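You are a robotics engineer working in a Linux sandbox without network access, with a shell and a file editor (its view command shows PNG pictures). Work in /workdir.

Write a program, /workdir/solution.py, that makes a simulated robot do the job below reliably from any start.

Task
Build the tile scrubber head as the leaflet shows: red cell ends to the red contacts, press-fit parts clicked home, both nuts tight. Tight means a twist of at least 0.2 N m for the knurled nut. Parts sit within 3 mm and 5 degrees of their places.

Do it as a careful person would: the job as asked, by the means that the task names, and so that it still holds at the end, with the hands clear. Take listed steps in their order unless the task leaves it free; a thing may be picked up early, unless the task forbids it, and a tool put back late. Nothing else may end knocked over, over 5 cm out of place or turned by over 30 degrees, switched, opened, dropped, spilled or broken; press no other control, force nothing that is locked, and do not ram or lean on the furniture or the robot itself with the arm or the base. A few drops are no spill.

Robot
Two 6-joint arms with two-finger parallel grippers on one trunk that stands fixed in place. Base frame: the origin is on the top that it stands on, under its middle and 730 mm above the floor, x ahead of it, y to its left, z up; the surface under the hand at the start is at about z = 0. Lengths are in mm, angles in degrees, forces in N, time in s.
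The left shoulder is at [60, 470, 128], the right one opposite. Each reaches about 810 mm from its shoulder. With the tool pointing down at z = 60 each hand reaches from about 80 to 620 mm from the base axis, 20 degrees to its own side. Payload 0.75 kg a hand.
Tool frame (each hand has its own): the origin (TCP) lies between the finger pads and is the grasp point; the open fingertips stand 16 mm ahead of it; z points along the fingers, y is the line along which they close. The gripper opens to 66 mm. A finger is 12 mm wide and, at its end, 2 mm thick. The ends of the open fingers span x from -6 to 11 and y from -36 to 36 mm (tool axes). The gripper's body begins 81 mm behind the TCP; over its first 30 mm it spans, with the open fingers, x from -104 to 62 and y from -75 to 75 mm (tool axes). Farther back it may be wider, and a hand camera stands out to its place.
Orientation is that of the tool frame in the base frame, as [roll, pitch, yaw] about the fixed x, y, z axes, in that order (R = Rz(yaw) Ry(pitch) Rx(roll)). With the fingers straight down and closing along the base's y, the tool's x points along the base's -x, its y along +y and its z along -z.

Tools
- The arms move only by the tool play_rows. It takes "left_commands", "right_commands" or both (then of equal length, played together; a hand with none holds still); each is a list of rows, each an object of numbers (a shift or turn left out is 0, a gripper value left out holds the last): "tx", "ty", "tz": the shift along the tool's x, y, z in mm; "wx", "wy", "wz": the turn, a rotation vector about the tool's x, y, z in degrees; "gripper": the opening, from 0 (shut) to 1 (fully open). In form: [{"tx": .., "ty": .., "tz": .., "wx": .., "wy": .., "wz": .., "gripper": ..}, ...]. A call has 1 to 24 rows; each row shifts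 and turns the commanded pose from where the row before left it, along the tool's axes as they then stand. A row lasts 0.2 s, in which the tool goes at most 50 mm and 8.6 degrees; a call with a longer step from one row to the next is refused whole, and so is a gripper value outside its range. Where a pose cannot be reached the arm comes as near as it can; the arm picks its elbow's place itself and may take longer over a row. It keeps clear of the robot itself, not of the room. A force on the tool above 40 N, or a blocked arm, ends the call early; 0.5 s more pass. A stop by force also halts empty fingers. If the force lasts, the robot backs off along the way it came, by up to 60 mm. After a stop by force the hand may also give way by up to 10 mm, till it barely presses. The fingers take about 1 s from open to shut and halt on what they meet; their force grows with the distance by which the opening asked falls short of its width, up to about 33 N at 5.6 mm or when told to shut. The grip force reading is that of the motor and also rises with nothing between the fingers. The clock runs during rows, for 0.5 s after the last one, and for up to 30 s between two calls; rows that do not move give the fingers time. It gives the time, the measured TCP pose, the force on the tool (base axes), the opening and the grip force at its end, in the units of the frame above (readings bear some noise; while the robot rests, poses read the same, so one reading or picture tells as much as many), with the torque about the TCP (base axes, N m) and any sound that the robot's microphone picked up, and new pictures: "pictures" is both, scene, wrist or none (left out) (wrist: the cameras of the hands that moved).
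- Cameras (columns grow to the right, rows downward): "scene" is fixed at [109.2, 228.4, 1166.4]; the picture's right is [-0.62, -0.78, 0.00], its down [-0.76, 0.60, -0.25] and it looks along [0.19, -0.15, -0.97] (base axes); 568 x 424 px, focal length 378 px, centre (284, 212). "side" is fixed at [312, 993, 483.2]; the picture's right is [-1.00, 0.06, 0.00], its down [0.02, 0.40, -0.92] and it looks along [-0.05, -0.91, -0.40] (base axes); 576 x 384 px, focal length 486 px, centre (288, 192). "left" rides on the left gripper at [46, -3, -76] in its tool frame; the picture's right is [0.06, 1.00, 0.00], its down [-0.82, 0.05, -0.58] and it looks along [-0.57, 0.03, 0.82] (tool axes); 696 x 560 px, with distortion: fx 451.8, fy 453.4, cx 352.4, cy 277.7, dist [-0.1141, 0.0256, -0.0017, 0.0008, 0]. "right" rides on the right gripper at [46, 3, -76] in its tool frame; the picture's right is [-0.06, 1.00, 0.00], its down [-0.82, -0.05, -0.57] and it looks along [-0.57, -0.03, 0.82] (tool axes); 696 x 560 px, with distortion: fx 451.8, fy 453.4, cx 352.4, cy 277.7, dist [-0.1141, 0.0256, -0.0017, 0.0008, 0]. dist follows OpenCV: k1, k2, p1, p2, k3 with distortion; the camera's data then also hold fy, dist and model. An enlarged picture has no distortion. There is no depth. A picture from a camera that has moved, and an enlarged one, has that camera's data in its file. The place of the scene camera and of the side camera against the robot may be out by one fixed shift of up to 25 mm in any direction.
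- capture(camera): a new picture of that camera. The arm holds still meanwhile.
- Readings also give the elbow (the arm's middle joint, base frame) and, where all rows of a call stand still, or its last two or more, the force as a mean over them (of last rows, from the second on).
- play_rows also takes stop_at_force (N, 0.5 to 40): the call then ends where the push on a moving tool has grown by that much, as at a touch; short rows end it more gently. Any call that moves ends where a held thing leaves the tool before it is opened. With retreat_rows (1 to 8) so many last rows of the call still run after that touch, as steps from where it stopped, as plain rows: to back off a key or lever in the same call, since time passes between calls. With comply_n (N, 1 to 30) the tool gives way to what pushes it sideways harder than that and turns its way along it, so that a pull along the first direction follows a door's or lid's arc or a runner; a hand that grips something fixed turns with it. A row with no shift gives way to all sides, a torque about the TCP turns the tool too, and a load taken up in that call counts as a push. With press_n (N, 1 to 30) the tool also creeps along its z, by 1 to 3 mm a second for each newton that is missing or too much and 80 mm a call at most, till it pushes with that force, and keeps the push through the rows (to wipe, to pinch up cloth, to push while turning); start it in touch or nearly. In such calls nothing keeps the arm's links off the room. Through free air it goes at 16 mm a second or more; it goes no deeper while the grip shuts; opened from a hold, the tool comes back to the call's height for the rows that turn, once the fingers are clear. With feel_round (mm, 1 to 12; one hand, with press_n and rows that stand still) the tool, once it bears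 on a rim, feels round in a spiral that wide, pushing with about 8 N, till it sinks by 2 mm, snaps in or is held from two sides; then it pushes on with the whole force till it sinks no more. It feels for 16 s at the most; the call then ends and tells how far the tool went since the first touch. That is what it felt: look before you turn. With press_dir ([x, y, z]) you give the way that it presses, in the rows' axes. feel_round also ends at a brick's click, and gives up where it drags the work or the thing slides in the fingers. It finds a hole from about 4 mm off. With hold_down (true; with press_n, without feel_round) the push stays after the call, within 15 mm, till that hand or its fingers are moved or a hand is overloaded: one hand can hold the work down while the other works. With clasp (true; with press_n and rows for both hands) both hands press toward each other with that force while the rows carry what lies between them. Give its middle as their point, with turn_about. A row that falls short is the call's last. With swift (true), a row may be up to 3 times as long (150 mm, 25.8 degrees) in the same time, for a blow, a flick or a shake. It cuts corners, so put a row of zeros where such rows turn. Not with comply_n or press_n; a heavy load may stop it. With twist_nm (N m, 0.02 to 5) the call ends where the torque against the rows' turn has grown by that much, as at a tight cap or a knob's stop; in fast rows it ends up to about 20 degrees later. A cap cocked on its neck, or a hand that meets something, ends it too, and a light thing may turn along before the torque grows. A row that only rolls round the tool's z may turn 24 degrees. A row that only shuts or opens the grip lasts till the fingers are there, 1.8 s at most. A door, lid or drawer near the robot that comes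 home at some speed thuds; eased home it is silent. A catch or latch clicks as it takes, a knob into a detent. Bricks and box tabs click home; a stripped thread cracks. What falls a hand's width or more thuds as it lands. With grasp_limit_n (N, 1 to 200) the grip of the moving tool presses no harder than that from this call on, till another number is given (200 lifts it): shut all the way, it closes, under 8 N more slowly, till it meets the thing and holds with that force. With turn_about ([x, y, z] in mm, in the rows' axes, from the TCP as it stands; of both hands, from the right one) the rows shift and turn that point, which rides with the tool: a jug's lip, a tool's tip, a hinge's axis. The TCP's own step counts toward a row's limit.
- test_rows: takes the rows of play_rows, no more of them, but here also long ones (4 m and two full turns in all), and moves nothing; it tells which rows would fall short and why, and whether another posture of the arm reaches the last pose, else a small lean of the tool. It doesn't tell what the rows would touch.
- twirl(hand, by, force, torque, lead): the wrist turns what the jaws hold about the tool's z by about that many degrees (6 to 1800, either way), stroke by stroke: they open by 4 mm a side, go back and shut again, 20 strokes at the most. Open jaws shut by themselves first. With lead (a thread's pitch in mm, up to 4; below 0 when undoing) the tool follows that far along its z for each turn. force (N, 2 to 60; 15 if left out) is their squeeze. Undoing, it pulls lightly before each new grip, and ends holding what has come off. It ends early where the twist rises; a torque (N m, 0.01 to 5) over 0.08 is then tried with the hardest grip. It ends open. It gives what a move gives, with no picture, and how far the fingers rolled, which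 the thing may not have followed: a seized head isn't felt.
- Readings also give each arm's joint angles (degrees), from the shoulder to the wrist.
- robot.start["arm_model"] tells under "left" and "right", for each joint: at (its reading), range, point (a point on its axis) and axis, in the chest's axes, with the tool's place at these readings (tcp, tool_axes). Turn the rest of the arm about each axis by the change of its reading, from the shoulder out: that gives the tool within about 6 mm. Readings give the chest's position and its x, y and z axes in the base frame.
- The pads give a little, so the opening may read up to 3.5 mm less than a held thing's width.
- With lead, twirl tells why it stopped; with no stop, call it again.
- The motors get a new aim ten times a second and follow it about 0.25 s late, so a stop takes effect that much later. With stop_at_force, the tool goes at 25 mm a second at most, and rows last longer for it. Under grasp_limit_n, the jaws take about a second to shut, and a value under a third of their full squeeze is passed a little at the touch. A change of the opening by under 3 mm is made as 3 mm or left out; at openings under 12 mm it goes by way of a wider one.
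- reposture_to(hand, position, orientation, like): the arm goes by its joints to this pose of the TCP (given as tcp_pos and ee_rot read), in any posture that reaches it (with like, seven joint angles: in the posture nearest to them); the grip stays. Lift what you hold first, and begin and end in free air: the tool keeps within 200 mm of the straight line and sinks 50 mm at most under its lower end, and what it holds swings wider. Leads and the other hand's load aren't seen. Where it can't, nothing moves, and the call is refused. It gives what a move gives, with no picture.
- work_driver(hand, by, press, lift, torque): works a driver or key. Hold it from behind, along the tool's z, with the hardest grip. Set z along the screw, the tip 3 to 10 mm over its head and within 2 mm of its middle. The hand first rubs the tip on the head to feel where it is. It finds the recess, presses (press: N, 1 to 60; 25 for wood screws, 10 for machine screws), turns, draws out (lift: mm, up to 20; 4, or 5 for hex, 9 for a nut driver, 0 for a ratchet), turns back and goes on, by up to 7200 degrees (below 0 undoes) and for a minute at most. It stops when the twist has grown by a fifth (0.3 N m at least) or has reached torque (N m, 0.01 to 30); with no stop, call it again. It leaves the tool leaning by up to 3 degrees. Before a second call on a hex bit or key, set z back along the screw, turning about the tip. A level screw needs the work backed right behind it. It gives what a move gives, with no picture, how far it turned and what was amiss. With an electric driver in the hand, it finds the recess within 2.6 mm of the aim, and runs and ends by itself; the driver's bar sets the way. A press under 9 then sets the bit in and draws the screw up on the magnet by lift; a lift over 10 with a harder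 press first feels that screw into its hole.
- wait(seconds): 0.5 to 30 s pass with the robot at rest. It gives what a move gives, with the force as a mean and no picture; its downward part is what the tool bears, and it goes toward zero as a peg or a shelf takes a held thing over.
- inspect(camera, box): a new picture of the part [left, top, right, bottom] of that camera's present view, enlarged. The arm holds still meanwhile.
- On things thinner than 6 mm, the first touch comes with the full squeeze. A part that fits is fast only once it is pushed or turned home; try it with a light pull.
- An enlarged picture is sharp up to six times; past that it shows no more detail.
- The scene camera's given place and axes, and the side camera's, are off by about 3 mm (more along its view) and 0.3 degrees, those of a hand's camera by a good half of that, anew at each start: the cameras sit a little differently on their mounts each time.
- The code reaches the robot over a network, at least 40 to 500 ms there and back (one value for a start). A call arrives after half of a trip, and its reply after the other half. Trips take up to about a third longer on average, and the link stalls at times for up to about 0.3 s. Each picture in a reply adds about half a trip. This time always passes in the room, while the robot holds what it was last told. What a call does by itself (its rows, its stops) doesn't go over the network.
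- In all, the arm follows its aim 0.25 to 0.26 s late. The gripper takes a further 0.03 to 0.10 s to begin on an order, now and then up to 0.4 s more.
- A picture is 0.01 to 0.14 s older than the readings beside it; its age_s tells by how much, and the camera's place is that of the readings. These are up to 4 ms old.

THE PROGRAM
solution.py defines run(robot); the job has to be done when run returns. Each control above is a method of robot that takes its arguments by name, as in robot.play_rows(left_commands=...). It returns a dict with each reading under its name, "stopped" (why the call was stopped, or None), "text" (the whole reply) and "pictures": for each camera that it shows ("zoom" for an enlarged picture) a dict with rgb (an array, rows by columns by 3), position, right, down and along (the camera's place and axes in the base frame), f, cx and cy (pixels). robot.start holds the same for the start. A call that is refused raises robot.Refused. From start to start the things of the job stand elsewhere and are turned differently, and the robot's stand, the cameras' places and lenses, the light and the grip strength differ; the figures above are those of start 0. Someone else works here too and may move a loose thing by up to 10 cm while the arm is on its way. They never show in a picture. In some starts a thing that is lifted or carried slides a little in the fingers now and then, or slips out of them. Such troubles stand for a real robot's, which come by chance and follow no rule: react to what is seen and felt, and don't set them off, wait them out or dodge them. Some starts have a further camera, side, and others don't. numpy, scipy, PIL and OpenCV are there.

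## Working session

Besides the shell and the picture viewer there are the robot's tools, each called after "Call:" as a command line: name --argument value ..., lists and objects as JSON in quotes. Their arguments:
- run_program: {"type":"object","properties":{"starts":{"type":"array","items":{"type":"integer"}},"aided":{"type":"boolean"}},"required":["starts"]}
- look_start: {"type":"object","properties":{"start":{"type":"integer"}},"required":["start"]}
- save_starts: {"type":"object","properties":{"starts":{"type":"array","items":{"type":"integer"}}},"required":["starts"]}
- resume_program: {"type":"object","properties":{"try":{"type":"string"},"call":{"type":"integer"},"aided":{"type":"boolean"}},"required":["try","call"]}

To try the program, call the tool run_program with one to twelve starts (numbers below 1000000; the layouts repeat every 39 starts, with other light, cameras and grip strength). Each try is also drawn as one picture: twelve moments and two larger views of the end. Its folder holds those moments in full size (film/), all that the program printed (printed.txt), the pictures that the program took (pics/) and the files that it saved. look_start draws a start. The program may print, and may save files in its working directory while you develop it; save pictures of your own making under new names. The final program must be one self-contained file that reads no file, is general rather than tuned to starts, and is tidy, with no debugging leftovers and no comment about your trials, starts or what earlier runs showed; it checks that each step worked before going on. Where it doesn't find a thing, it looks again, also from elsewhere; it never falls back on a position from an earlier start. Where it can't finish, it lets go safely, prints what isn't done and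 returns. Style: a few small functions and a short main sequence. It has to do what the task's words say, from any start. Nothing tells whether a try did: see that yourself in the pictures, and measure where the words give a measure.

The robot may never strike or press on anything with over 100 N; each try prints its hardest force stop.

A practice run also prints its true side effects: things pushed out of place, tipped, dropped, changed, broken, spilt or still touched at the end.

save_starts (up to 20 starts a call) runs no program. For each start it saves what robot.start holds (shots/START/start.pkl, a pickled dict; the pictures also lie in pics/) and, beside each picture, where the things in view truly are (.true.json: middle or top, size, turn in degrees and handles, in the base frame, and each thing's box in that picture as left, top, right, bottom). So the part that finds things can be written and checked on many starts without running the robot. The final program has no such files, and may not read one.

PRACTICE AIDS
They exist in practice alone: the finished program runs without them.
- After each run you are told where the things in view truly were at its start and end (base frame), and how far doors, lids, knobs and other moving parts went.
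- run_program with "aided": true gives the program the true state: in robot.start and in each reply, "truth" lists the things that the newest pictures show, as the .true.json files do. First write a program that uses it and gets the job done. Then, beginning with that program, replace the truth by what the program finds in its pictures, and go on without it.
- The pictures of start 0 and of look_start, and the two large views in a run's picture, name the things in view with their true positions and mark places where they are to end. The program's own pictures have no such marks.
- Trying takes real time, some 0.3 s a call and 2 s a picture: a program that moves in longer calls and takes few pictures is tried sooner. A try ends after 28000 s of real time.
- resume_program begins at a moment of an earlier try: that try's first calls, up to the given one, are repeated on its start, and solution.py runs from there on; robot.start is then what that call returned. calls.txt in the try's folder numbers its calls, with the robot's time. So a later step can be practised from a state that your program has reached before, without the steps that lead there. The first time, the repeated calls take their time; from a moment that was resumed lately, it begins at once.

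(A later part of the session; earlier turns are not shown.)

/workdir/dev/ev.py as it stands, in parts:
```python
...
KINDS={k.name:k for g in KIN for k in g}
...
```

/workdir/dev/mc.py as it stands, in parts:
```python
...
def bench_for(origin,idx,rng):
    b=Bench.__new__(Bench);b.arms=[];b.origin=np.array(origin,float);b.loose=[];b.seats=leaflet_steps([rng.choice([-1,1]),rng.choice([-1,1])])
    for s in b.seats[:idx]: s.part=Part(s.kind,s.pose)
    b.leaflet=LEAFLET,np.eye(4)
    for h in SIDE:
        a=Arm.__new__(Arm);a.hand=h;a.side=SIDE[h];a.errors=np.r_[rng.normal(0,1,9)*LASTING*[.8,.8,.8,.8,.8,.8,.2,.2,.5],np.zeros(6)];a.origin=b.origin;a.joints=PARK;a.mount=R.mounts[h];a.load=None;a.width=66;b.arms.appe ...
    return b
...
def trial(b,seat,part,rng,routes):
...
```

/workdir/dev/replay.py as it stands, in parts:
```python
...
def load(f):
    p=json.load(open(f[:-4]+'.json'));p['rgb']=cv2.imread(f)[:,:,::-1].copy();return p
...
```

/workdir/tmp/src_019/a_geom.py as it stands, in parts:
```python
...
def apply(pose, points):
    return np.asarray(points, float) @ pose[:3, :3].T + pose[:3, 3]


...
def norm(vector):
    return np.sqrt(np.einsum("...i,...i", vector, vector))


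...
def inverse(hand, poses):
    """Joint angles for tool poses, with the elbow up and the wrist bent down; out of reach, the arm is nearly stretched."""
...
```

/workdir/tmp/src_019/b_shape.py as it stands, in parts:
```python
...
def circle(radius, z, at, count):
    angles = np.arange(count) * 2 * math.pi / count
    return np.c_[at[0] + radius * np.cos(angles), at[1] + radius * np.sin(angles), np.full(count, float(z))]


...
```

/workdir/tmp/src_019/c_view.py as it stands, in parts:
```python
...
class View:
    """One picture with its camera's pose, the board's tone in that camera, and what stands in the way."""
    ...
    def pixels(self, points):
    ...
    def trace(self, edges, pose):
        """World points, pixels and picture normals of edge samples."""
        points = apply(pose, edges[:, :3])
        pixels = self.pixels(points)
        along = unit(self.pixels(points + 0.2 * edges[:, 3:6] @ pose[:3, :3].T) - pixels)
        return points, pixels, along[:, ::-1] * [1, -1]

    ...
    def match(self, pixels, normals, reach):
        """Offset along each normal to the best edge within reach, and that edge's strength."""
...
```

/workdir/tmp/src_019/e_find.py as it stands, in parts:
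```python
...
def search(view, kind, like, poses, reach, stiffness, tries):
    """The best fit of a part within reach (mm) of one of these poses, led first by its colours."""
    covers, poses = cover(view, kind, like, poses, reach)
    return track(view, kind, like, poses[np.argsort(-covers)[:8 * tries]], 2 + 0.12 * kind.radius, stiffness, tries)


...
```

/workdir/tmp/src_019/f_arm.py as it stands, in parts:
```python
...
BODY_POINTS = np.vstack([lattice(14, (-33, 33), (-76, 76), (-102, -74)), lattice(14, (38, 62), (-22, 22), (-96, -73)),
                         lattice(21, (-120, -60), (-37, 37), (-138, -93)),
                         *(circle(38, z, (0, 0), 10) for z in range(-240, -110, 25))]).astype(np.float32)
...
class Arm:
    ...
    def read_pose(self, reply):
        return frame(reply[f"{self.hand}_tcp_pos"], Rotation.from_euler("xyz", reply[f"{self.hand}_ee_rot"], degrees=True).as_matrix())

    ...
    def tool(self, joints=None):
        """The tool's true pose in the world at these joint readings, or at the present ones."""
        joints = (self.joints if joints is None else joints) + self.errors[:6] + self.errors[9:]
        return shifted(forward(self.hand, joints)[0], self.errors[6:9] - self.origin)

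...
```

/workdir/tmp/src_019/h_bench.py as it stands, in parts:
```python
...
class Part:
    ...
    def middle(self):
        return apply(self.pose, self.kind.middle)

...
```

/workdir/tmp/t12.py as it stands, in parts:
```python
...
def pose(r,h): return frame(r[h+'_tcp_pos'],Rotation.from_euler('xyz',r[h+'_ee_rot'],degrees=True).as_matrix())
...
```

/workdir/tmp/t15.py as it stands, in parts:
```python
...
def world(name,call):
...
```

```bash
cd /workdir; cat > dev/mcl.py <<'E'
"""planner Monte Carlo on the real layouts: mcl.py first last [reps]"""
exec(open('/workdir/dev/mc.py').read().split("if sys.argv[0].endswith")[0])
def layouts():
    out={}
    for d in sorted(glob.glob('/workdir/runs/*_start*')):
        s=int(d.split('start')[1])
        if not os.path.exists(d+'/log.pkl') or int(d.split('/')[-1][:3])<12: continue
        out[s%39]=d
    return out
import os
if sys.argv[0].endswith('mcl.py'):
  Ls=layouts();print('missing',[k for k in range(39) if k not in Ls])
  for k in range(int(sys.argv[1]),int(sys.argv[2])+1):
    if k not in Ls: continue
    L=pickle.load(open(Ls[k]+'/log.pkl','rb'));sc=[s for s in L['scenes'] if 'loose' in s][0];origin=L['events'][0]['origin'];t=time.time()
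    for rep in range(int(sys.argv[3]) if len(sys.argv)>3 else 1):
        rng=np.random.default_rng(k+100*rep+int(os.environ.get('SEED',0)));b=bench_for(origin,0,rng);b.loose=[Part(KINDS[n],p.copy()) for n,p in sc['loose']];out=[]
        for i,seat in enumerate(b.seats):
            c=[p for p in b.loose if p.kind is seat.kind]
            if not c: out.append('%d:none'%i);seat.part=Part(seat.kind,seat.pose);continue
            part=min(c,key=lambda p:norm(p.middle-seat.pose[:3,3]));p0=part.middle
            log=trial(b,seat,part,rng,{});ok='SEAT' in log[-1];tilt=max(float(re.match(r'[lr](\d+)',l).group(1)) if re.match(r'[lr](\d+)',l) else 0 for l in log)
            if not ok or len(log)>2 or 'NOPL' in str(log) or tilt>45 or 'vv' in sys.argv: out.append('\n    %s %d %s %s %s'%('' if ok else 'FAIL',i,seat.kind.name,p0.round(),' '.join(log)[:200]))
            b.loose.remove(part);seat.part=Part(seat.kind,seat.pose)
        print(k,Ls[k].split('/')[-1],len(sc['loose']),'%.0fs'%(time.time()-t),' '.join(out),flush=True)
E
(python3 dev/mcl.py 0 19 > tmp/mcl_a.txt 2>&1 &); (python3 dev/mcl.py 20 38 > tmp/mcl_b.txt 2>&1 &); grep -n "" runs/019_start41/trace.txt | sed -n 12,90p | cut -c1-190
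```

```text
12:  29  102.5 SETBACK in pick stopped in row 13 (left hand): the force on the tool passed its limit at 46 N (the reading
13:  30  106.4   let go 49 w49.8
14:  47  120.1 survey origin [391.6   8.   17. ] missing [] inside [] scene moved [ 0.7 -0.8 -0.   0.  -0.  -0. ]
15:  47  120.1 PART 0 fuse cpu 50
16:  49  160.9   sight fuse True T m1.68 s0.71 tilt 90 [-71.5 160.2   7. ] moved [2.9 3.1 0.1] turned -0 arm [-0.   0.2 -0.4  0.1 -0.   0. ]
17:  49  160.9  grip left w20 tooltilt 52 q [ 72.  33.  97. -48.  83. 136.]
18:  51  167.1 STOPPED stopped in row 12 (left hand): the force on the tool passed its limit at 41 N (the reading
19:  51  167.1 SETBACK in pick stopped in row 12 (left hand): the force on the tool passed its limit at 41 N (the reading
20:  52  171.0   let go 49 w49.0
21:  69  184.8 survey origin [391.6   8.   17. ] missing [] inside [] scene moved [ 0.   0.1 -0.   0.  -0.   0. ]
22:  69  184.8 PART 0 fuse cpu 76
23:  71  226.0   sight fuse True T m1.72 s0.71 tilt 90 [-72.  160.1   7. ] moved [2.4 3.  0.1] turned -0 arm [ 0.1  0.1 -0.3  0.1 -0.1  0. ]
24:  71  226.0  grip left w20 tooltilt 52 q [ 72.  33.  97. -48.  83. 136.]
25:  73  232.5   sight fuse True  m1.70 s0.71 tilt 90 [-71.4 160.2   7. ] moved [0.6 0.2 0. ] turned 0 arm [-0.   0.  -0.5  0.   0.   0. ]
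26:  74  234.6   fingers 30 -> 30.4 tip [-81.  152.3  41.5]
27:  75  236.7   stroke from [-3.6 -2.4 24.6] to [-3.5 -3.6 29.4] [-2.7 -2.8  1.6]
28:  76  238.9   stroke from [-3.5 -3.6 29.4] to [-3.5 -5.3 31.4] [-2.9 -2.6  1.7]
29:  77  241.3   stroke from [-3.5 -5.3 31.4] to [-2.9 -5.  30.8] [-3.  -2.5  2.4]
30:  79  246.5   stroke from [-1.2 -5.6 31.6] to [-2.5 -3.3 28.9] [-2.9 -2.7  1.6]
31:  80  248.6   stroke from [-2.5 -3.3 28.9] to [-2.6 -4.5 30.7] [-3.2 -2.7  1.7]
32:  81  250.9   stroke from [-2.6 -4.5 30.7] to [-3.1 -5.9 30.9] [-3.2 -2.7  1.9]
33:  82  252.5   fingers 0 -> 0.0 tip [-79.9 149.1  35.7]
34:  82  252.5 SETBACK in pick the fingers missed the part
35:  83  256.2   let go 8 w8.0
36: 100  269.9 survey origin [391.6   8.   17. ] missing [] inside [] scene moved [ 0.1 -0.1 -0.   0.  -0.  -0. ]
37: 100  269.9 PART 0 fuse cpu 100
38: 102  309.7   sight fuse True T m1.64 s0.69 tilt 90 [-71.4 160.1   7. ] moved [3.1 3.  0.1] turned -0 arm [-0.   0.1 -0.3  0.1 -0.1 -0. ]
39: 102  309.7  grip left w20 tooltilt 52 q [ 72.  33.  97. -48.  83. 136.]
40: 103  314.4 STOPPED stopped in row 14 (left hand): the force on the tool passed its limit at 40 N (the reading
41: 103  314.4 SETBACK in pick stopped in row 14 (left hand): the force on the tool passed its limit at 40 N (the reading
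42: 104  318.5   let go 49 w49.4
43: 121  332.2 survey origin [391.6   8.   17. ] missing [] inside [] scene moved [-0.1  0.1 -0.   0.  -0.  -0. ]
44: 121  332.2 PART 0 fuse cpu 122
45: 123  370.7   sight fuse True T m1.75 s0.74 tilt 90 [-71.6 160.    7. ] moved [2.9 3.  0.1] turned -0 arm [-0.   0.  -0.2  0.  -0.1 -0. ]
46: 123  370.7  grip left w20 tooltilt 52 q [ 72.  33.  97. -47.  83. 136.]
47: 124  375.0 STOPPED stopped in row 12 (left hand): the force on the tool passed its limit at 48 N (the reading
48: 124  375.0 SETBACK in pick stopped in row 12 (left hand): the force on the tool passed its limit at 48 N (the reading
49: 125  379.0   let go 49 w49.4
50: 142  392.6 survey origin [391.6   8.   17. ] missing [] inside [] scene moved [ 0.1 -0.2 -0.   0.  -0.   0.1]
51: 142  392.6 PART 0 fuse cpu 145
52: 144  432.1   sight fuse True T m1.70 s0.71 tilt 90 [-71.8 159.9   7. ] moved [2.7 2.6 0.1] turned -0 arm [ 0.   0.1 -0.2  0.1 -0.1 -0. ]
53: 144  432.1  grip left w20 tooltilt 52 q [ 72.  33.  97. -47.  83. 136.]
54: 145  437.1   sight fuse True  m1.68 s0.70 tilt 90 [-71.6 159.7   7. ] moved [ 0.1 -0.1  0. ] turned 0 arm [-0.   0.1 -0.4  0.1 -0.   0. ]
55: 146  438.6   fingers 30 -> 30.0 tip [-79.6 151.1  16.2]
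56: 147  440.9   stroke from [-1.8 -3.2 -0.7] to [-2.2 -1.2 -1.7] [-0.1  0.4  0.5]
57: 149  444.3   stroke from [-2.  -2.4  2. ] to [-1.9 -1.3 -0.8] [-0.2  0.4  0.1]
58: 150  446.4   stroke from [-1.9 -1.3 -0.8] to [-1.8 -1.8 -0.7] [ 0.   0.2 -0.1]
59: 151  448.8   stroke from [-1.8 -1.8 -0.7] to [-1.6 -0.8 -0.1] [ 0.2  0.2 -0. ]
60: 152  450.1   fingers 0 -> 18.6 tip [-78.2 155.2   5.3]
61: 153  452.9   let go None w18.6
62: 153  452.9   hold s0.81 e28 slid [-1.6 -0.   1.   0.2 -1.5  0.1] at [-62.7 171.   28.8] ax [-43.  -37.9] F [ 0.5  2.3 -9.5] w18.6
63: 153  452.9   flipped e12 
64: 153  452.9  place SEAT tooltilt 39 q [ 57.  28.  89. -44.  51. -96.]
65: 155  462.6   register True s0.69 e349 [-1.3  0.3  0.7 -0.1 -0.1 -0.1]
66: 155  462.6   hold s0.85 e33 slid [ 0.9  0.  -1.4  0.1  0.6 -0.1] at [43.2 76.9 47.6] ax [-1.1  1.1] F [-9.4 15.6 -0.6] w18.6
67: 155  462.6   off [-1.1 -0.9 11.1]
68: 156  465.4   stroke from [-1.2 -0.6  6. ] to [ 1.6 -0.1 -1.8] [-0.4 -0.3 -0. ]
69: 156  465.4   register True s0.70 e325 [-0.3  0.3  0.2 -0.   0.   0.1]
70: 156  465.4   hold s0.83 e31 slid [ 0.4  0.  -0.4 -0.   0.4  0.2] at [45.7 77.7 40.4] ax [-1.   0.7] F [-1.2 -0.1  4.3] w18.6
71: 156  465.4   off [ 1.5 -0.2  4. ]
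72: 157  468.2   stroke from [ 1.3  0.2 -1.1] to [-0.7  0.3 -2.9] [-0.2  0.1 -0.4]
73: 157  468.2   register True s0.69 e323 [ 0.1 -0.2  0.1 -0.  -0.1 -0. ]
74: 157  468.2   hold s0.83 e31 slid [ 0.1  0.  -0.2  0.1 -0.  -0. ] at [43.7 77.5 39. ] ax [-0.3  0.7] F [-2.2  3.1  2.6] w18.6
75: 157  468.2   off [-0.3 -0.4  2.6]
76: 157  468.2  lined up h 2.6
77: 158  471.4   dip 10.6 push 2 went [ 0.2  0.6 -3.8] F [-3.8  4.8  8.9]
78: 158  471.4   register True s0.70 e308 [ 0.1 -0.2 -0.1  0.  -0.  -0.1]
79: 158  471.4   hold s0.83 e32 slid [-0.1 -0.   0.1 -0.  -0.   0.1] at [43.9 78.2 34.9] ax [-0.1  0.1] F [-3.8  4.8  8.9] w18.6
80: 158  471.4   off [-0.1  0.1 -1.5]
81: 159  473.7   register True s0.70 e296 [ 0.  0.  0.  0. -0. -0.]
82: 159  473.7   hold s0.84 e32 slid [-0. -0.  0.  0. -0. -0.] at [43.9 77.4 32.5] ax [-0.3 -0.1] F [-8.4 11.2 12.1] w18.6
83: 159  473.7   off [-0.2 -0.6  5.3]
84: 160  475.6   dip 1.0 push 9 went [ 0.1  0.  -0.2] F [ 2.3 -5.3 13. ]
85: 161  476.9   dip 1.0 push 15 went [-0.   0.1 -0.1] F [-0.3  0.1 13.2]
86: 162  478.2   dip 1.0 push 21 went [-0.1  0.2 -0.3] F [ 2.4 -3.4 17.1]
87: 163  479.6   dip 1.0 push 27 went [-0.   0.7 -1.1] F [  9.5 -13.3  23.9]
88: 164  480.9 HEARD snap
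89: 164  480.9   dip 1.0 push 33 went [-0.6  0.4 -3.8] F [ 12.2 -14.7  27.2]
90: 165  483.8   let go 26 w25.8
```

```bash
cd /workdir; cat > tmp/t30.py <<'E'
exec(open('/workdir/tmp/t15.py').read())
R,e,b,part=world('019:41',73);a=b.arms[0]
print([(p.kind.name,p.middle.round()) for p in b.loose if norm(p.middle-part.middle)<260])
for c in (29,51,73,74,75,76,77,80,103,124,145,146,152):
    r=R.calls[c-1][2];a.joints=inverse('left',a.read_pose(r));T=a.tool();B=apply(T,BODY_POINTS);i=B[:,2].argmin()
    print(c,a.joints.round(1),'tcp',T[:3,3].round(),'z',T[:3,2].round(2),'x',T[:3,0].round(2),'lowest',B[i].round(),BODY_POINTS[i],'F',r['left_contact_force'],'M',r['left_moment'],'w',r['left_gripper_width'])
sc=[s for s in R.scenes if 'loose' in s][1];im=cv2.imread(R.dir+'/scene_%d.png'%sc['call'])
v=View(dict(rgb=im[:,:,::-1].copy(),f=sc['f'],cx=sc['cx'],cy=sc['cy']),sc['pose'])
r=R.calls[75][2];a.joints=inverse('left',a.read_pose(r));T=a.tool();B=apply(T,BODY_POINTS)
for p in B[B[:,2]<110]:
    x,y=v.pixels(p*[1,1,0]);cv2.circle(im,(int(x),int(y)),2,(0,int(min(255,p[2]*2.3)),255),-1)
x,y=v.pixels(np.array([0,220,0.])).astype(int);cv2.imwrite('tmp/a.png',cv2.resize(im[max(y-300,0):y+300,max(x-300,0):x+300],None,fx=1.5,fy=1.5))
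E
python3 tmp/t30.py 2>&1 | cut -c1-330; cat tmp/mcl_a.txt tmp/mcl_b.txt | cut -c1-220 | head -40
```

```text
[('sole plate', array([-60., 305.,  12.])), ('brush lock', array([137., 180.,   8.])), ('drive gear', array([ 73., 271.,  25.])), ('drive gear', array([ 63., 175.,  25.])), ('cell', array([-123.,  -59.,   13.])), ('cell', array([-123.,   60.,   13.])), ('idler gear', array([-173.,  287.,    1.])), ('knurled nut', array([-176.,  
29 [ 72.8  27.4  96.4 -48.4  87.6 136.5] tcp [-86. 148.  65.] z [ 0.62  0.51 -0.6 ] x [-0.4  -0.45 -0.8 ] lowest [-171.   99.   57.] [ 62.  22. -73.] F [-3.0, 4.0, 0.7] M [-0.33, -0.08, -0.22] w 41.4
51 [ 72.8  28.   96.3 -47.8  86.9 136.5] tcp [-88. 146.  59.] z [ 0.61  0.51 -0.61] x [-0.41 -0.45 -0.79] lowest [-173.   97.   52.] [ 62.  22. -73.] F [-2.6, 1.9, 0.3] M [-0.32, -0.04, -0.26] w 41.0
73 [ 72.9  28.4  96.5 -47.9  86.4 136.9] tcp [-88. 145.  54.] z [ 0.62  0.51 -0.6 ] x [-0.41 -0.45 -0.79] lowest [-174.   97.   48.] [ 62.  22. -73.] F [-15.8, 7.0, 35.2] M [-0.46, -0.53, 0.06] w 39.1
74 [ 73.   28.5  96.6 -47.8  86.5 137. ] tcp [-89. 146.  53.] z [ 0.61  0.51 -0.61] x [-0.41 -0.45 -0.79] lowest [-174.   97.   47.] [ 62.  22. -73.] F [-0.3, -2.3, 0.7] M [0.27, 0.0, 0.24] w 30.4
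75 [ 73.1  28.2  96.1 -47.7  87.1 136.8] tcp [-89. 145.  58.] z [ 0.61  0.51 -0.6 ] x [-0.41 -0.45 -0.79] lowest [-174.   96.   52.] [ 62.  22. -73.] F [-4.4, 13.3, 0.2] M [0.26, -0.13, 0.14] w 30.4
76 [ 73.1  28.2  95.5 -47.5  87.4 136.3] tcp [-89. 143.  60.] z [ 0.61  0.51 -0.61] x [-0.41 -0.45 -0.79] lowest [-174.   94.   54.] [ 62.  22. -73.] F [-3.0, 9.0, 2.9] M [0.26, -0.12, 0.18] w 30.4
77 [ 72.8  28.4  95.1 -47.1  87.7 136.5] tcp [-88. 143.  60.] z [ 0.6   0.51 -0.61] x [-0.41 -0.46 -0.79] lowest [-173.   93.   54.] [ 62.  22. -73.] F [-2.0, 3.6, 3.3] M [0.26, -0.12, 0.15] w 30.4
80 [ 72.9  29.2  96.3 -47.7  85.8 137.8] tcp [-88. 144.  48.] z [ 0.61  0.5  -0.61] x [-0.41 -0.46 -0.79] lowest [-173.   95.   42.] [ 62.  22. -73.] F [-4.2, 8.8, 3.0] M [0.28, -0.14, 0.18] w 30.4
103 [ 73.1  27.9  96.3 -47.7  86.4 136.4] tcp [-89. 144.  58.] z [ 0.62  0.5  -0.61] x [-0.42 -0.45 -0.79] lowest [-175.   96.   52.] [ 62.  22. -73.] F [-2.5, 3.2, 0.0] M [-0.28, -0.1, -0.27] w 41.4
124 [ 72.7  27.7  95.5 -47.9  88.2 135.3] tcp [-87. 146.  66.] z [ 0.61  0.52 -0.6 ] x [-0.41 -0.44 -0.8 ] lowest [-172.   97.   58.] [ 62.  22. -73.] F [-4.4, 7.2, 0.2] M [-0.35, -0.03, -0.25] w 41.4
145 [ 73.2  28.8  96.  -47.6  86.4 137. ] tcp [-90. 142.  53.] z [ 0.61  0.5  -0.61] x [-0.42 -0.45 -0.79] lowest [-175.   94.   47.] [ 62.  22. -73.] F [-15.4, 6.2, 34.1] M [-0.45, -0.55, 0.03] w 39.1
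146 [ 72.5  31.8  96.1 -47.2  84.6 135.5] tcp [-87. 145.  28.] z [ 0.6   0.52 -0.61] x [-0.46 -0.41 -0.79] lowest [-174.   98.   24.] [ 62.  22. -73.] F [-1.0, -4.2, 5.9] M [0.23, -0.19, 0.11] w 30.0
152 [ 72.1  33.1  96.6 -47.4  84.  136. ] tcp [-86. 149.  17.] z [ 0.59  0.53 -0.61] x [-0.46 -0.4  -0.79] lowest [-143.   69.   12.] [ 62. -22. -73.] F [-2.8, 0.0, 4.4] M [-0.1, 0.08, 0.03] w 18.6
```

View /workdir/tmp/a.png

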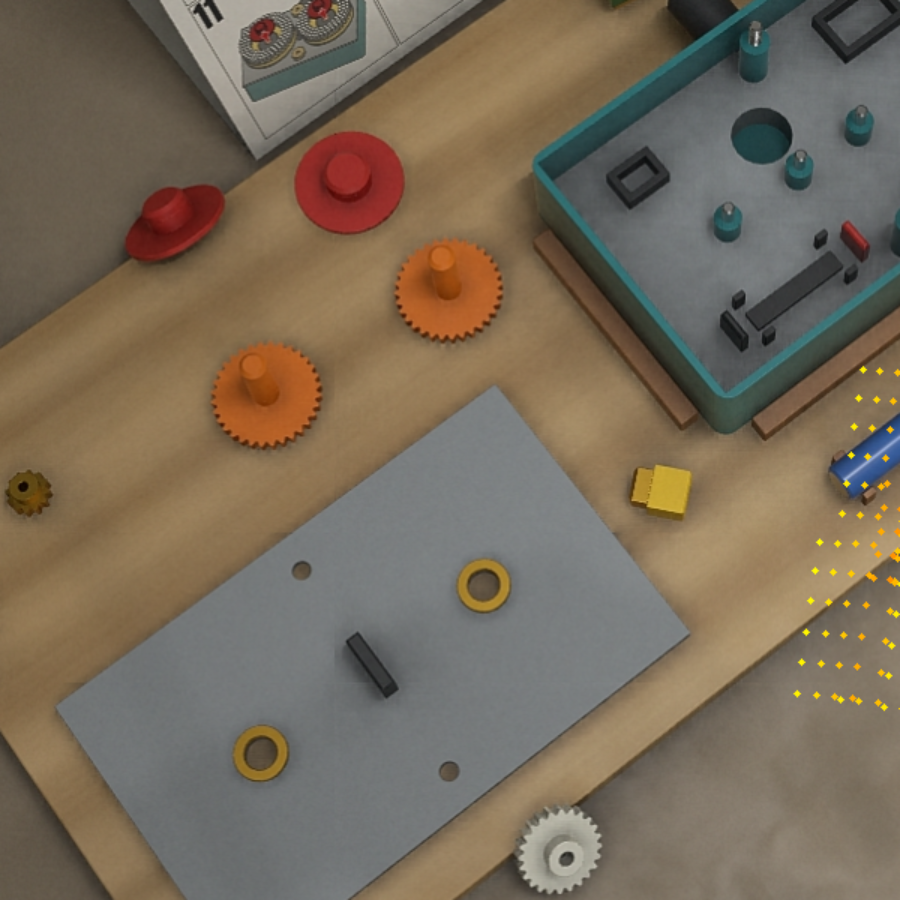

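```bash
cd /workdir; awk '/ PART 1 /{p=1} / PART 2 /{p=0} p' runs/019_start39/trace.txt | grep -v "register\|STOPPED" | cut -c1-150 | sed -n '1,75p'
```

```text
  52  136.1 PART 1 control module cpu 35
  54  149.2   sight control module True T m1.78 s0.85 tilt 0 [141.   -2.7  13. ] moved [0.  1.1 0. ] turned 0 arm [-0.2  0.  -0.3  0.   0.1 -0. ]
  54  149.2  grip right w34 tooltilt 30 q [  46.   53.   45.   -4.   55. -142.]
  55  152.9   sight control module True  m1.49 s0.72 tilt 0 [141.2  -2.2  13. ] moved [0.1 0.5 0. ] turned 0 arm [-0.7  0.2 -0.7  0.1  0.3 -0.1]
  56  153.9   fingers 44 -> 44.0 tip [141.9  -1.3  27. ]
  58  156.4   fingers 0 -> 35.3 tip [142.5  -0.2  20.7]
  59  158.8   let go None w35.0
  59  158.8   hold s0.63 e26 slid [ 0.8  0.5  1.2 -1.7  2.9  5.1] at [139.3   4.3  15. ] ax [ -0.5 -17.6] F [-1.1 -1.6 -7.5] w35.0
  59  158.8   flipped e12 
  59  158.8  place SEAT tooltilt 20 q [  55.   37.   65.  -21.   67. -128.]
  60  162.0   hold s0.71 e37 slid [-0.  -0.1  1.  -0.5  0.1  0.4] at [ 43.3 -55.9  45.7] ax [-0.7 -0.1] F [-4.2 -6.9  0.8] w35.0
  60  162.0   off [-0.9 -1.   9.2]
  61  164.5   stroke from [-1.1 -1.5  4.1] to [ 0.3 -0.  -0.1] [-0.1 -0.1 -0.2]
  61  164.5   hold s0.70 e38 slid [ 0.1  0.1 -0.4  0.  -0.  -0.1] at [ 44.4 -54.8  41.9] ax [-0.4 -0.3] F [-4.3 -5.7  2.4] w35.0
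  61  164.5   off [0.3 0.2 5.5]
  61  164.5  lined up h 5.5
  62  167.4   dip 13.5 push 2 went [-0.2 -0.3 -4.8] F [-3.3 -6.7  8.2]
  62  167.4   hold s0.68 e34 slid [-0.1  0.   0.2 -0.1 -0.  -0.1] at [ 44.2 -55.1  36.6] ax [-0.2  0.1] F [-3.3 -6.7  8.2] w35.0
  62  167.4   off [ 0.2 -0.1  0.2]
  63  169.4   hold s0.66 e32 slid [ 0.1  0.1 -0.2  0.1  0.1 -0.2] at [ 44.9 -55.1  31.1] ax [-0.  -0.2] F [ 5.7 11.3 18.1] w34.7
  63  169.4   off [ 0.8 -0.1  3.9]
  64  171.1   dip 1.0 push 9 went [-0.4 -0.2  0. ] F [-2.8 -4.2  7. ]
  65  172.1   dip 1.0 push 15 went [-0.2 -0.2 -0.3] F [ 3.   4.4 15.8]
  66  173.0   dip 1.0 push 21 went [ 0.  -0.1  0. ] F [ 9.  13.6 24.3]
  67  174.1 SETBACK in dip stopped in row 2 (right hand): the force on the tool passed its limit at 40 N (the reading
  68  175.4 SETBACK in dip stopped in row 3 (right hand): the force on the tool passed its limit at 40 N (the reading
  69  176.5   dip 1.0 push 39 went [ 0.1 -1.1  0.6] F [14.9 14.6 27. ]
  70  177.3   hold s0.66 e31 slid [ 0.1 -0.1 -0.1 -0.1  0.  -0.3] at [ 44.1 -55.2  31.1] ax [-0.5  0. ] F [14.  16.1 27.4] w34.7
  70  177.3   off [ 0.  -0.2  3.9]
  71  178.7 SETBACK in let_go stopped in row 2 (right hand): the force on the tool passed its limit at 40 N (the reading
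  72  182.2   let go 43 w42.8
  88  189.0 survey origin [399.2   0.4  17. ] missing [] inside ['control module'] scene moved [-0.3 -0.5 -0.   0.   0.  -0. ]
  88  189.0 PART 1 control module cpu 60
  90  211.5 overlook [ 44.  -55.   36.5] 190 right
  90  211.5   SEEN s0.36 e18 [ 0.5 -1.1  2.2 -1.8 -1.1 -0. ]
  90  211.5  TAMP
  92  215.8   stroke from [-0.4  0.4  9.9] to [1.  1.2 2. ] [ 0.5 -0.5  0.2]
  93  217.6   stroke from [1.  1.2 2. ] to [ 0.1 -0.3 -0.2] [ 0.  -0.1 -0. ]
  94  219.4   dip 8.8 push 2 went [ 0.1 -0.3 -2.6] F [ -9.5 -11.3   6.3]
  95  220.3   dip 1.0 push 9 went [-0.1 -0.2 -0.1] F [ 3.7  4.5 14.3]
  96  221.3   dip 1.0 push 15 went [ 0.  -0.3  0. ] F [12.7 15.2 23.3]
  97  222.2   dip 1.0 push 21 went [ 0.  -0.   0.1] F [-0.6 -1.3 19.3]
  98  223.2 SETBACK in dip stopped in row 2 (right hand): the force on the tool passed its limit at 40 N (the reading
  99  224.7 SETBACK in dip stopped in row 3 (right hand): the force on the tool passed its limit at 40 N (the reading
 100  225.8 SETBACK in dip stopped in row 3 (right hand): the force on the tool passed its limit at 40 N (the reading
 101  227.2 SETBACK in dip stopped in row 4 (right hand): the force on the tool passed its limit at 40 N (the reading
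 102  228.3   dip 1.0 push 22 went [-0.1 -0.6  0.2] F [10.4 11.8 18.1]
 103  229.7 SETBACK in dip stopped in row 3 (right hand): the force on the tool passed its limit at 40 N (the reading
 104  231.1 SETBACK in dip stopped in row 3 (right hand): the force on the tool passed its limit at 40 N (the reading
 105  232.8 SETBACK in dip stopped in row 4 (right hand): the force on the tool passed its limit at 40 N (the reading
 106  233.9   dip 1.0 push 20 went [ 0.1 -0.4  0. ] F [18.  22.7 20.4]
 108  236.8   dip 1.0 push 20 went [-0.4 -0.6  0.5] F [ 1.   0.7 11.6]
 110  239.8   dip 1.0 push 20 went [-0.3 -0.5  0.2] F [ 8.5 10.2 13.6]
 112  242.7   dip 1.0 push 24 went [-0.9 -0.6  0.3] F [ 3.4  4.  14.7]
 113  243.8 SETBACK in dip stopped in row 3 (right hand): the force on the tool passed its limit at 53 N (the reading
 114  246.2   let go None w0.0
 114  246.2 SETBACK in tamp the part does not click home
 115  249.6   let go 8 w8.1
 132  259.3 survey origin [399.2   0.4  17. ] missing [] inside ['control module'] scene moved [-0.4 -0.3 -0.   0.   0.  -0. ]
 132  259.3 PART 1 control module cpu 79
 134  283.3 overlook [ 44.  -55.   36.5] 190 right
 134  283.3   SEEN s0.36 e19 [ 0.2 -1.   2.3 -2.1 -0.3  0.1]
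 134  283.3  TAMP
 136  287.7   stroke from [ 0.5  0.1 10.5] to [-0.  -0.2  0. ] [-0.1  0.2  0.2]
 137  289.5   dip 9.0 push 2 went [ 0.3 -0.2 -3.2] F [ 6.8  8.8 13.9]
 138  290.4   dip 1.0 push 9 went [ 0.  -0.1  0. ] F [-3.5 -3.4 10.2]
 139  291.4   dip 1.0 push 15 went [-0.1 -0.3 -0.1] F [15.3 17.6 23.4]
 140  292.3   dip 1.0 push 21 went [ 0.  -0.1  0. ] F [11.7 15.4 26.3]
 141  293.5 SETBACK in dip stopped in row 2 (right hand): the force on the tool passed its limit at 40 N (the reading
 142  294.8 SETBACK in dip stopped in row 3 (right hand): the force on the tool passed its limit at 40 N (the reading
 143  296.1 SETBACK in dip stopped in row 3 (right hand): the force on the tool passed its limit at 40 N (the reading
 144  297.2   dip 1.0 push 45 went [-0.3 -0.6  0.8] F [12.6 15.4 32.4]
 145  298.4   dip 1.0 push 22 went [-0.5  0.5 -0.2] F [-4.8 -6.6  8.6]
 146  299.6   dip 1.0 push 33 went [-0.3 -0.4  0.2] F [-4.7 -4.5 16.8]
 147  300.6 SETBACK in dip stopped in row 2 (right hand): the force on the tool passed its limit at 40 N (the reading
```

```bash
cd /workdir; awk '/ PART 1 /{p=1} / PART 2 /{p=0} p' runs/019_start39/trace.txt | grep -v "register\|STOPPED\|in dip" | cut -c1-150 | tail -48
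```

```text
 376  730.7   let go 8 w8.1
 393  740.8 survey origin [399.2   0.4  17. ] missing [] inside ['control module'] scene moved [-0.1 -0.1 -0.   0.   0.   0. ]
 393  740.8 PART 1 control module cpu 215
 395  764.2 overlook [ 44.  -55.   36.5] 190 right
 395  764.2   SEEN s0.69 e83 [  0.7  -0.3   2.7 -11.2  -0.6   0.2]
 396  769.9   sight control module True T m1.57 s0.78 tilt 10 [ 44.1 -53.   44.6] moved [-0.4 -0.3  1.9] turned -1 arm [-1.6 -0.5 -0.1 -0.   0.2 -0.2]
 396  769.9  grip right w34 tooltilt 19 q [  56.   50.   42.  -24.   90. -127.]
 397  775.4   sight control module True  m1.62 s0.78 tilt 14 [ 44.  -53.9  44.3] moved [-0.1 -0.8 -0.3] turned 4 arm [ 0.6  0.2  1.   0.1 -0.   0.2]
 398  776.8   fingers 44 -> 44.0 tip [ 45.1 -52.1  59.3]
 400  779.3   fingers 0 -> 33.0 tip [ 43.4 -53.2  46.7]
 401  781.7   let go None w33.0
 401  781.7   housing moved True
 402  784.9   dip 15.7 push 0 went [  1.2  -1.6 -14.2] F [-4.9 -9.   4.9]
 403  787.7   let go 40 w40.0
 403  787.7 SETBACK in lift the part is stuck
 404  791.1   let go 48 w47.9
 420  797.8 survey origin [399.2   0.4  17. ] missing [] inside ['control module'] scene moved [ 0.2  0.1 -0.   0.   0.  -0.1]
 420  797.8 PART 1 control module cpu 237
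 422  821.4 overlook [ 44.  -55.   36.5] 190 right
 422  821.4   SEEN s0.45 e48 [-1.7 -1.7  9.8 -4.2  0.3  1.6]
 423  827.0   sight control module True T m1.39 s0.76 tilt 10 [ 44.6 -52.4  50.8] moved [2.2 3.4 0.9] turned 5 arm [-1.8 -0.9 -0.6 -0.2  0.2 -0.2]
 423  827.0  grip right w34 tooltilt 20 q [  56.   48.   45.  -25.   87. -126.]
 424  831.2   sight control module True  m1.35 s0.68 tilt 16 [ 43.6 -53.   49. ] moved [-1.  -0.6 -1.8] turned 7 arm [ 1.  -0.2  1.   0.1 -0.   0.2]
 425  832.5   fingers 44 -> 44.0 tip [ 46.9 -53.5  65.6]
 427  835.6   stroke from [-0.2  1.9  1.6] to [-0.8  0.5 -2. ] [-0.1  0.1  0.2]
 428  837.4   stroke from [-0.8  0.5 -2. ] to [-0.5  0.5 -0.4] [ 0.1  0.1 -0.1]
 429  838.3   fingers 0 -> 32.8 tip [ 46.2 -51.1  52.1]
 430  840.7   let go None w32.8
 430  840.7   housing moved False
 430  840.7   hold s0.82 e62 slid [ 2.1 -0.6  3.5  1.   6.8  0. ] at [ 46.4 -53.4  54.7] ax [-1.9 12.5] F [ 5.8  9.5 -4.5] w32.8
 430  840.7   flipped e34 
 430  840.7  place SEAT tooltilt 16 q [  54.   41.   58.  -18.   76. -125.]
 431  843.5   hold s0.80 e59 slid [-0.   0.1 -0.   0.3 -0.   0.2] at [ 43.8 -55.5  43.2] ax [-0.3 -0.7] F [-12.3 -14.9  -1.6] w32.8
 431  843.5   off [-0.3 -0.7  6.8]
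 432  845.9   stroke from [-0.6 -1.   1.6] to [-0.7 -0.1 -0.8] [ 0.4  0.1 -0.1]
 432  845.9   hold s0.81 e60 slid [-0. -0.  0.  0. -0. -0.] at [ 43.8 -54.4  40.9] ax [-0.2 -0.8] F [ -8.8 -12.4  -0.1] w32.8
 432  845.9   off [-0.3  0.4  4.5]
 432  845.9  lined up h 4.5
 433  848.8   dip 12.5 push 2 went [ 0.5 -0.5 -7.3] F [-11.9 -16.9   2.5]
 433  848.8   hold s0.79 e58 slid [-0.   0.  -0.   0.  -0.1  0.1] at [ 44.1 -55.   33.3] ax [ 0.2 -0.3] F [-11.9 -16.9   2.5] w32.8
 433  848.8   off [ 0.2 -0.1 -3.2]
 434  850.3   dip 1.0 push 9 went [ 0.1 -0.4 -1.1] F [ -7.6 -12.    6.5]
 435  851.2   dip 1.0 push 15 went [-0.2 -0.  -0.8] F [ 0.3 -0.3 14.5]
 436  852.2   dip 1.0 push 21 went [-0.  -0.2  0.1] F [ 2.5  2.5 19.2]
 437  853.1   dip 1.0 push 27 went [-0.  -0.2 -1.7] F [ 3.3  1.1 20. ]
 438  854.1 HEARD snap
 438  854.1   dip 1.0 push 33 went [-0.   0.1 -2.7] F [ 7.3  7.3 26.7]
 439  856.7   let go 40 w39.8
```

```bash
cd /workdir; cat > tmp/t31.py <<'E'
import re,glob
for d in sorted(glob.glob('/workdir/runs/01[89]_start*')):
    part='';seq=[];out=[]
    def flush():
        global seq
        if len(seq)>=4: print(d[-11:],part,' '.join(seq)[:230])
        seq=[]
    for l in open(d+'/trace.txt'):
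        if ' PART ' in l: flush();part=l.split()[4]
        m=re.search(r'dip 1.0 push (\d+) went \[(.*?)\] F \[(.*?)\]',l)
        if m:
            w=list(map(float,m.group(2).split()));F=list(map(float,m.group(3).split()));h=(F[0]**2+F[1]**2)**.5*(1 if F[0]>0 else -1)
            seq.append('%s:%.0f/%.0f(%.1f)'%(m.group(1),F[2],h,w[2]))
        elif 'in dip' in l: seq.append('STOP')
        elif 'HEARD' in l and seq: seq.append('*')
        elif 'let go' in l: flush()
E
python3 tmp/t31.py | head -90; cat tmp/mcl_a.txt tmp/mcl_b.txt | cut -c1-220 | head -60
```

```text
018_start20 control 9:14/7(-0.2) 15:11/-13(-1.4) 21:20/5(-0.0) 27:24/11(-1.0) * 33:26/18(-3.2)
018_start20 cell 9:9/-6(0.1) 15:14/7(-2.4) * 21:19/7(-2.6)
018_start20 pinion 9:16/15(-1.8) 15:14/-4(-0.1) * 21:20/2(-1.4)
018_start20 brush 9:13/1(-0.1) 15:18/4(-0.5) * 21:22/6(-0.7)
018_start21 fuse 9:12/16(-0.0) 15:17/19(-0.0) 21:24/28(-0.1) STOP 33:24/22(0.0) STOP
018_start22 fuse 9:8/-0(-0.4) 15:17/9(-1.1) 21:23/13(-1.2) * 27:22/10(-3.6)
018_start22 control 9:12/3(-0.8) 15:12/-1(-1.3) 21:18/4(-0.6) 27:19/12(-2.6) STOP 39:24/6(-0.5)
018_start22 motor 9:14/9(-0.1) 15:14/-5(-0.8) * 21:23/20(-0.5)
018_start22 pinion 9:13/-3(-0.4) 15:12/-20(0.0) 21:25/18(-0.4) * 27:24/9(-1.4)
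018_start22 brush 9:6/-15(-0.0) 15:16/5(-0.2) * 21:24/15(-0.8)
018_start23 fuse 9:11/6(-0.8) 15:17/8(-2.0) * 21:18/5(-4.0)
018_start23 control 9:12/9(-0.4) 15:19/13(-1.6) * 21:14/-4(-3.4)
018_start23 motor 9:13/-1(-0.3) 15:22/13(-0.3) 21:26/21(-0.5) * STOP
018_start23 cell 9:7/-14(-0.3) 15:14/7(-1.7) * 21:16/-1(-3.1)
018_start23 brush 9:17/8(-0.6) 15:16/-2(-0.1) * 21:17/-9(-0.9)
018_start24 fuse 9:16/12(-1.0) 15:19/15(-0.1) * 21:18/18(-3.0)
018_start24 control 9:13/9(-0.3) 15:15/7(-0.2) 21:22/19(-1.4) 27:23/23(-1.9) * 33:29/24(-2.4)
018_start24 motor 9:13/-1(-0.3) 15:14/-10(-0.2) * 21:15/-10(-0.7)
018_start24 pinion 9:18/19(-2.2) 15:16/2(-0.1) * 21:23/11(-1.1)
018_start24 brush 9:2/-17(-4.9) 15:17/6(-0.4) * 21:24/15(-0.8)
018_start24 brush 9:9/0(-1.2) 15:8/-11(-0.1) 21:26/28(0.0) STOP STOP STOP
018_start25 fuse 9:10/3(-0.7) 15:16/3(-1.5) 21:21/4(-1.3) * 27:25/6(-4.1)
018_start25 control 9:10/-15(-0.1) 15:14/-7(-1.0) 21:17/-1(-2.3) * 27:29/14(-2.9)
018_start25 brush 9:9/-12(-0.2) 15:24/12(-0.2) 21:24/-1(-0.1) * 27:30/8(-1.1)
018_start26 fuse 9:9/7(-1.4) 15:15/9(-1.9) * 21:17/10(-3.4)
018_start26 control 9:14/-1(0.0) 15:16/7(-1.2) 21:20/20(-1.9) * STOP
018_start26 brush 9:21/14(-0.3) 15:23/15(-0.1) 21:23/5(-0.1) * 27:23/-2(-1.2)
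018_start26 brush 9:14/7(-0.4) 15:14/-5(0.1) 21:17/1(-0.1) * 27:29/27(-1.2)
018_start27 fuse 9:12/-1(-1.0) 15:12/-14(-1.8) * 21:25/19(-3.5)
018_start27 control 9:7/-16(-0.2) 15:15/7(-0.2) 21:22/33(-1.2) STOP 33:18/18(0.1) 39:17/7(-0.1)
018_start27 control 9:10/-11(-0.2) 15:22/9(-0.3) 21:16/-11(-2.8) * 27:32/16(-0.2)
018_start27 motor 9:9/-15(-0.0) 15:12/-11(-0.3) * 21:23/13(-0.7)
018_start27 pinion 9:12/3(-1.0) 15:12/-16(-0.5) 21:22/7(-0.2) STOP 33:16/-6(-0.0) STOP
018_start27 pinion 9:11/-5(-0.4) 15:19/12(-0.1) 21:26/20(0.0) STOP 33:22/13(-0.8) STOP 45:22/-11(0.2) 22:9/-10(-0.2) 33:16/-8(-0.0) 40:26/14(-0.0) STOP 20:12/8(0.0) *
018_start27 brush 9:13/0(-0.4) 15:11/-20(-0.1) 21:22/2(-0.0) * 27:20/-11(-0.7)
018_start27 brush 9:8/-4(-0.2) 15:14/-4(0.1) 21:21/12(-0.1) * 27:23/8(-0.6)
018_start28 fuse 9:10/-13(-1.4) 15:17/7(-0.3) 21:19/15(-3.0) * 27:27/18(-2.3)
018_start28 control 9:13/10(-1.3) 15:17/5(-0.0) 21:18/0(-2.6) * 27:31/15(-1.6)
018_start28 motor 9:14/6(-0.2) 15:23/18(-0.2) 21:26/13(-0.2) * 27:33/21(-1.1)
018_start28 cell 9:12/-1(-0.0) 15:16/12(-3.2) * 21:21/8(-1.9)
018_start29 fuse 9:8/-10(-1.0) 15:17/3(-1.6) 21:22/3(-0.6) * 27:18/-10(-4.8)
018_start29 control 9:9/-9(-0.2) 15:16/5(-1.2) 21:21/13(-0.3) 27:25/16(-0.6) 33:26/17(-2.4) * STOP
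018_start29 cell 9:7/-11(-0.5) 15:16/3(-0.1) * 21:18/8(-5.2)
018_start29 brush 9:18/12(-0.3) 15:22/13(-0.2) 21:22/-0(-0.3) * 27:34/21(-1.0)
018_start30 fuse 9:8/-12(-0.9) 15:12/-9(-0.6) 21:20/29(-2.0) * 27:24/30(-2.7)
018_start30 control 9:14/14(-0.0) 15:18/15(-0.1) * 21:18/14(-3.2)
018_start30 motor 9:17/16(-0.3) 15:19/8(-0.2) 21:26/24(-0.7) * STOP
018_start30 brush 9:11/14(-5.0) 15:20/13(-0.7) * 21:28/23(-0.7)
018_start30 brush 9:10/-4(-0.1) 15:23/26(-0.0) * 21:20/8(-0.7)
018_start31 fuse 9:11/2(-0.1) 15:13/5(-1.1) 21:18/3(-1.0) 27:22/17(-1.8) * 33:25/9(-2.6)
018_start31 control 9:11/-2(-0.8) 15:15/-4(-1.0) 21:18/12(-1.9) * 27:23/8(-2.5)
018_start31 motor 9:19/17(-0.2) 15:22/16(-0.3) 21:22/5(-0.2) * STOP
018_start31 brush 9:18/16(-0.1) 15:22/15(-0.1) 21:27/15(-0.1) 27:25/2(-0.3) * STOP
018_start31 brush 9:13/9(-0.4) 15:16/4(-0.3) * 21:26/27(-1.1)
019_start32 fuse 9:17/24(-0.4) 15:18/27(-0.9) STOP 27:20/32(-0.2) STOP STOP
019_start32 fuse 9:16/3(-0.1) 15:22/10(-0.2) * 21:22/13(-3.0)
019_start32 control 9:13/-1(-0.3) 15:16/11(-1.5) 21:21/13(-1.4) 27:22/-6(-0.8) 33:32/16(-0.2) * 39:26/-1(-3.4)
019_start32 motor 9:12/-2(-0.1) 15:17/7(-0.4) * 21:23/12(-0.9)
019_start32 cell 9:10/-5(-0.1) 15:17/6(-0.1) * 21:18/8(-5.2)
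019_start32 pinion 9:12/1(-1.3) 15:19/6(-0.2) 21:26/18(-0.3) 27:28/20(-1.9) STOP 39:24/2(-1.2)
019_start32 pinion 9:12/2(-0.5) 15:21/13(-0.3) * 21:25/16(-0.5)
019_start32 brush 9:12/3(-0.2) 15:18/4(-0.3) * 21:17/-8(-1.2)
019_start32 brush 9:11/-1(-0.3) 15:18/9(-0.1) 21:27/22(-0.2) 27:26/9(-0.5) * STOP
019_start33 fuse 9:10/-4(0.0) 15:17/13(-0.1) 21:19/14(-2.2) * 27:20/4(-1.5)
019_start33 control 9:14/11(-0.9) 15:12/-5(-0.5) 21:20/13(-1.9) 27:28/11(-0.4) STOP 39:30/15(-0.2)
019_start33 motor 9:8/-19(-0.1) 15:14/-11(-0.1) * 21:26/16(-1.3)
019_start33 cell 9:14/10(-0.2) 15:13/6(-1.1) 21:24/20(-0.0) 27:24/15(-0.0) 33:25/15(-0.3) 39:28/23(-0.6)
019_start33 cell 9:12/-11(-0.1) 15:16/-3(0.0) * 21:20/-1(-4.4)
019_start33 pinion 9:18/19(-2.6) 15:15/-1(0.0) 21:24/12(-0.2) 27:19/-14(-0.1) * 33:29/13(-1.1)
019_start33 brush 9:5/-17(-0.6) 15:12/-13(-0.4) * 21:20/-1(-0.4)
019_start33 brush 9:6/-16(-0.7) 15:11/-15(-0.2) * 21:14/-15(-0.8)
019_start34 fuse 9:8/-2(-0.3) 15:16/7(-0.0) 21:21/16(-0.8) 27:22/6(-0.1) 33:26/22(-1.7) * STOP
019_start34 control 9:10/-9(-0.6) 15:14/0(-2.0) * 21:23/13(-2.2)
019_start34 cell 9:15/13(-0.0) 15:9/-2(-3.4) * 21:19/9(-1.3)
019_start34 pinion 9:7/-15(-0.4) 15:11/-8(-0.1) 21:14/-6(0.0) 27:20/2(-0.7) 33:20/2(-0.1) STOP
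019_start34 pinion 9:17/13(-0.5) 15:20/18(-0.1) * 21:18/-4(-0.7)
019_start34 brush 9:4/-19(-0.1) 15:13/-10(-0.1) * 21:27/19(-1.2)
019_start34 brush 9:10/-1(-0.3) 15:20/20(-0.2) * 21:19/8(-0.7)
019_start35 control 9:11/3(-0.0) 15:15/4(-0.4) 21:20/9(-0.3) 27:26/21(-2.3) 33:31/19(-0.4) STOP
019_start35 control 9:16/9(0.0) 15:21/11(-0.1) * 21:22/10(-2.1)
019_start35 motor 9:12/0(-0.0) 15:19/9(-0.1) 21:21/-2(-0.2) * 27:26/9(-0.8)
019_start35 pinion 9:4/-15(-3.7) 15:17/3(-0.4) 21:23/14(-0.5) 27:26/18(-3.5) STOP STOP
019_start35 pinion 9:4/-16(-3.9) 15:17/3(-0.6) 21:20/1(-0.6) 27:30/19(-0.5) 33:36/15(-0.5) STOP
019_start35 pinion 9:18/13(-0.6) 15:25/17(-0.6) * 21:28/23(-0.5)
019_start35 brush 9:7/-12(-0.3) 15:12/-14(-0.3) 21:22/3(-0.2) * 27:29/12(-1.3)
019_start35 brush 9:2/-10(-1.8) 15:10/-2(-0.4) 21:24/22(-0.4) * 27:20/7(-0.6)
019_start36 control 9:5/-15(-1.2) 15:15/9(-1.4) * 21:20/15(-3.4)
019_start36 motor 9:15/4(-0.1) 15:13/-19(-0.2) * 21:26/18(-0.7)
019_start36 brush 9:12/2(-0.1) 15:18/6(-0.2) * 21:26/15(-1.0)
019_start36 brush 9:6/-18(-0.1) 15:19/5(0.0) 21:25/15(-0.3) STOP 33:22/14(-0.4) STOP
missing []
0 019_start39 19 20s 
     0 fuse [112. 172.   7.] l0(w20 c24)>T90/1 l52(w20 c15)>SEAT37
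1 017_start1 19 13s 
     0 fuse [137.  17.   7.] l30(w20 c29)>T90/28 l52(w20 c15)>SEAT37 
     11 knurled nut [-213.  140.  -10.] l38(w26 c28)>T90/52 l60(w26 c11)>SEAT28
2 019_start41 19 18s 
     0 fuse [-74. 156.   7.] l52(w20 c18)>SEAT38 
     11 knurled nut [-175.   43.   -4.] r1(w26 c18)>T90/1 r60(w26 c11)>SEAT29 
     12 knurled nut [-171. -320.   -4.] r9(w26 c19)>T90/3 r60(w26 c11)>SEAT30
missing []
20 018_start20 19 17s 
     0 fuse [135. 109.   7.] l15(w20 c25)>T90/16 l52(w20 c15)>SEAT38 
     2 motor [137. 356.  14.] l0(w28 c19)>T90/5 l60(w28 c12)>SEAT32 
     12 knurled nut [-171. -217.   -4.] r60(w26 c13)>SEAT30
21 019_start60 19 19s 
     0 fuse [-28. 156.   7.] l15(w20 c25)>T90/16 l52(w20 c15)>SEAT36 
     7 pinion [161. 499.  -7.] l0(w17 c25)>T90/2 r60(w17 c16)>SEAT29
22 018_start22 18 13s 
     0 fuse [131.  46.   7.] l22(w20 c26)>T90/21 l52(w20 c15)>SEAT39 
     2 motor [165. 368.  14.] l8(w28 c19)>T90/7 l60(w28 c12)>SEAT31 12:none
23 018_start23 19 13s 
     12 knurled nut [-168.  228.   -4.] l60(w26 c15)>SEAT30Exception ignored on flushing sys.stdout:
BrokenPipeError: [Errno 32] Broken pipe
```

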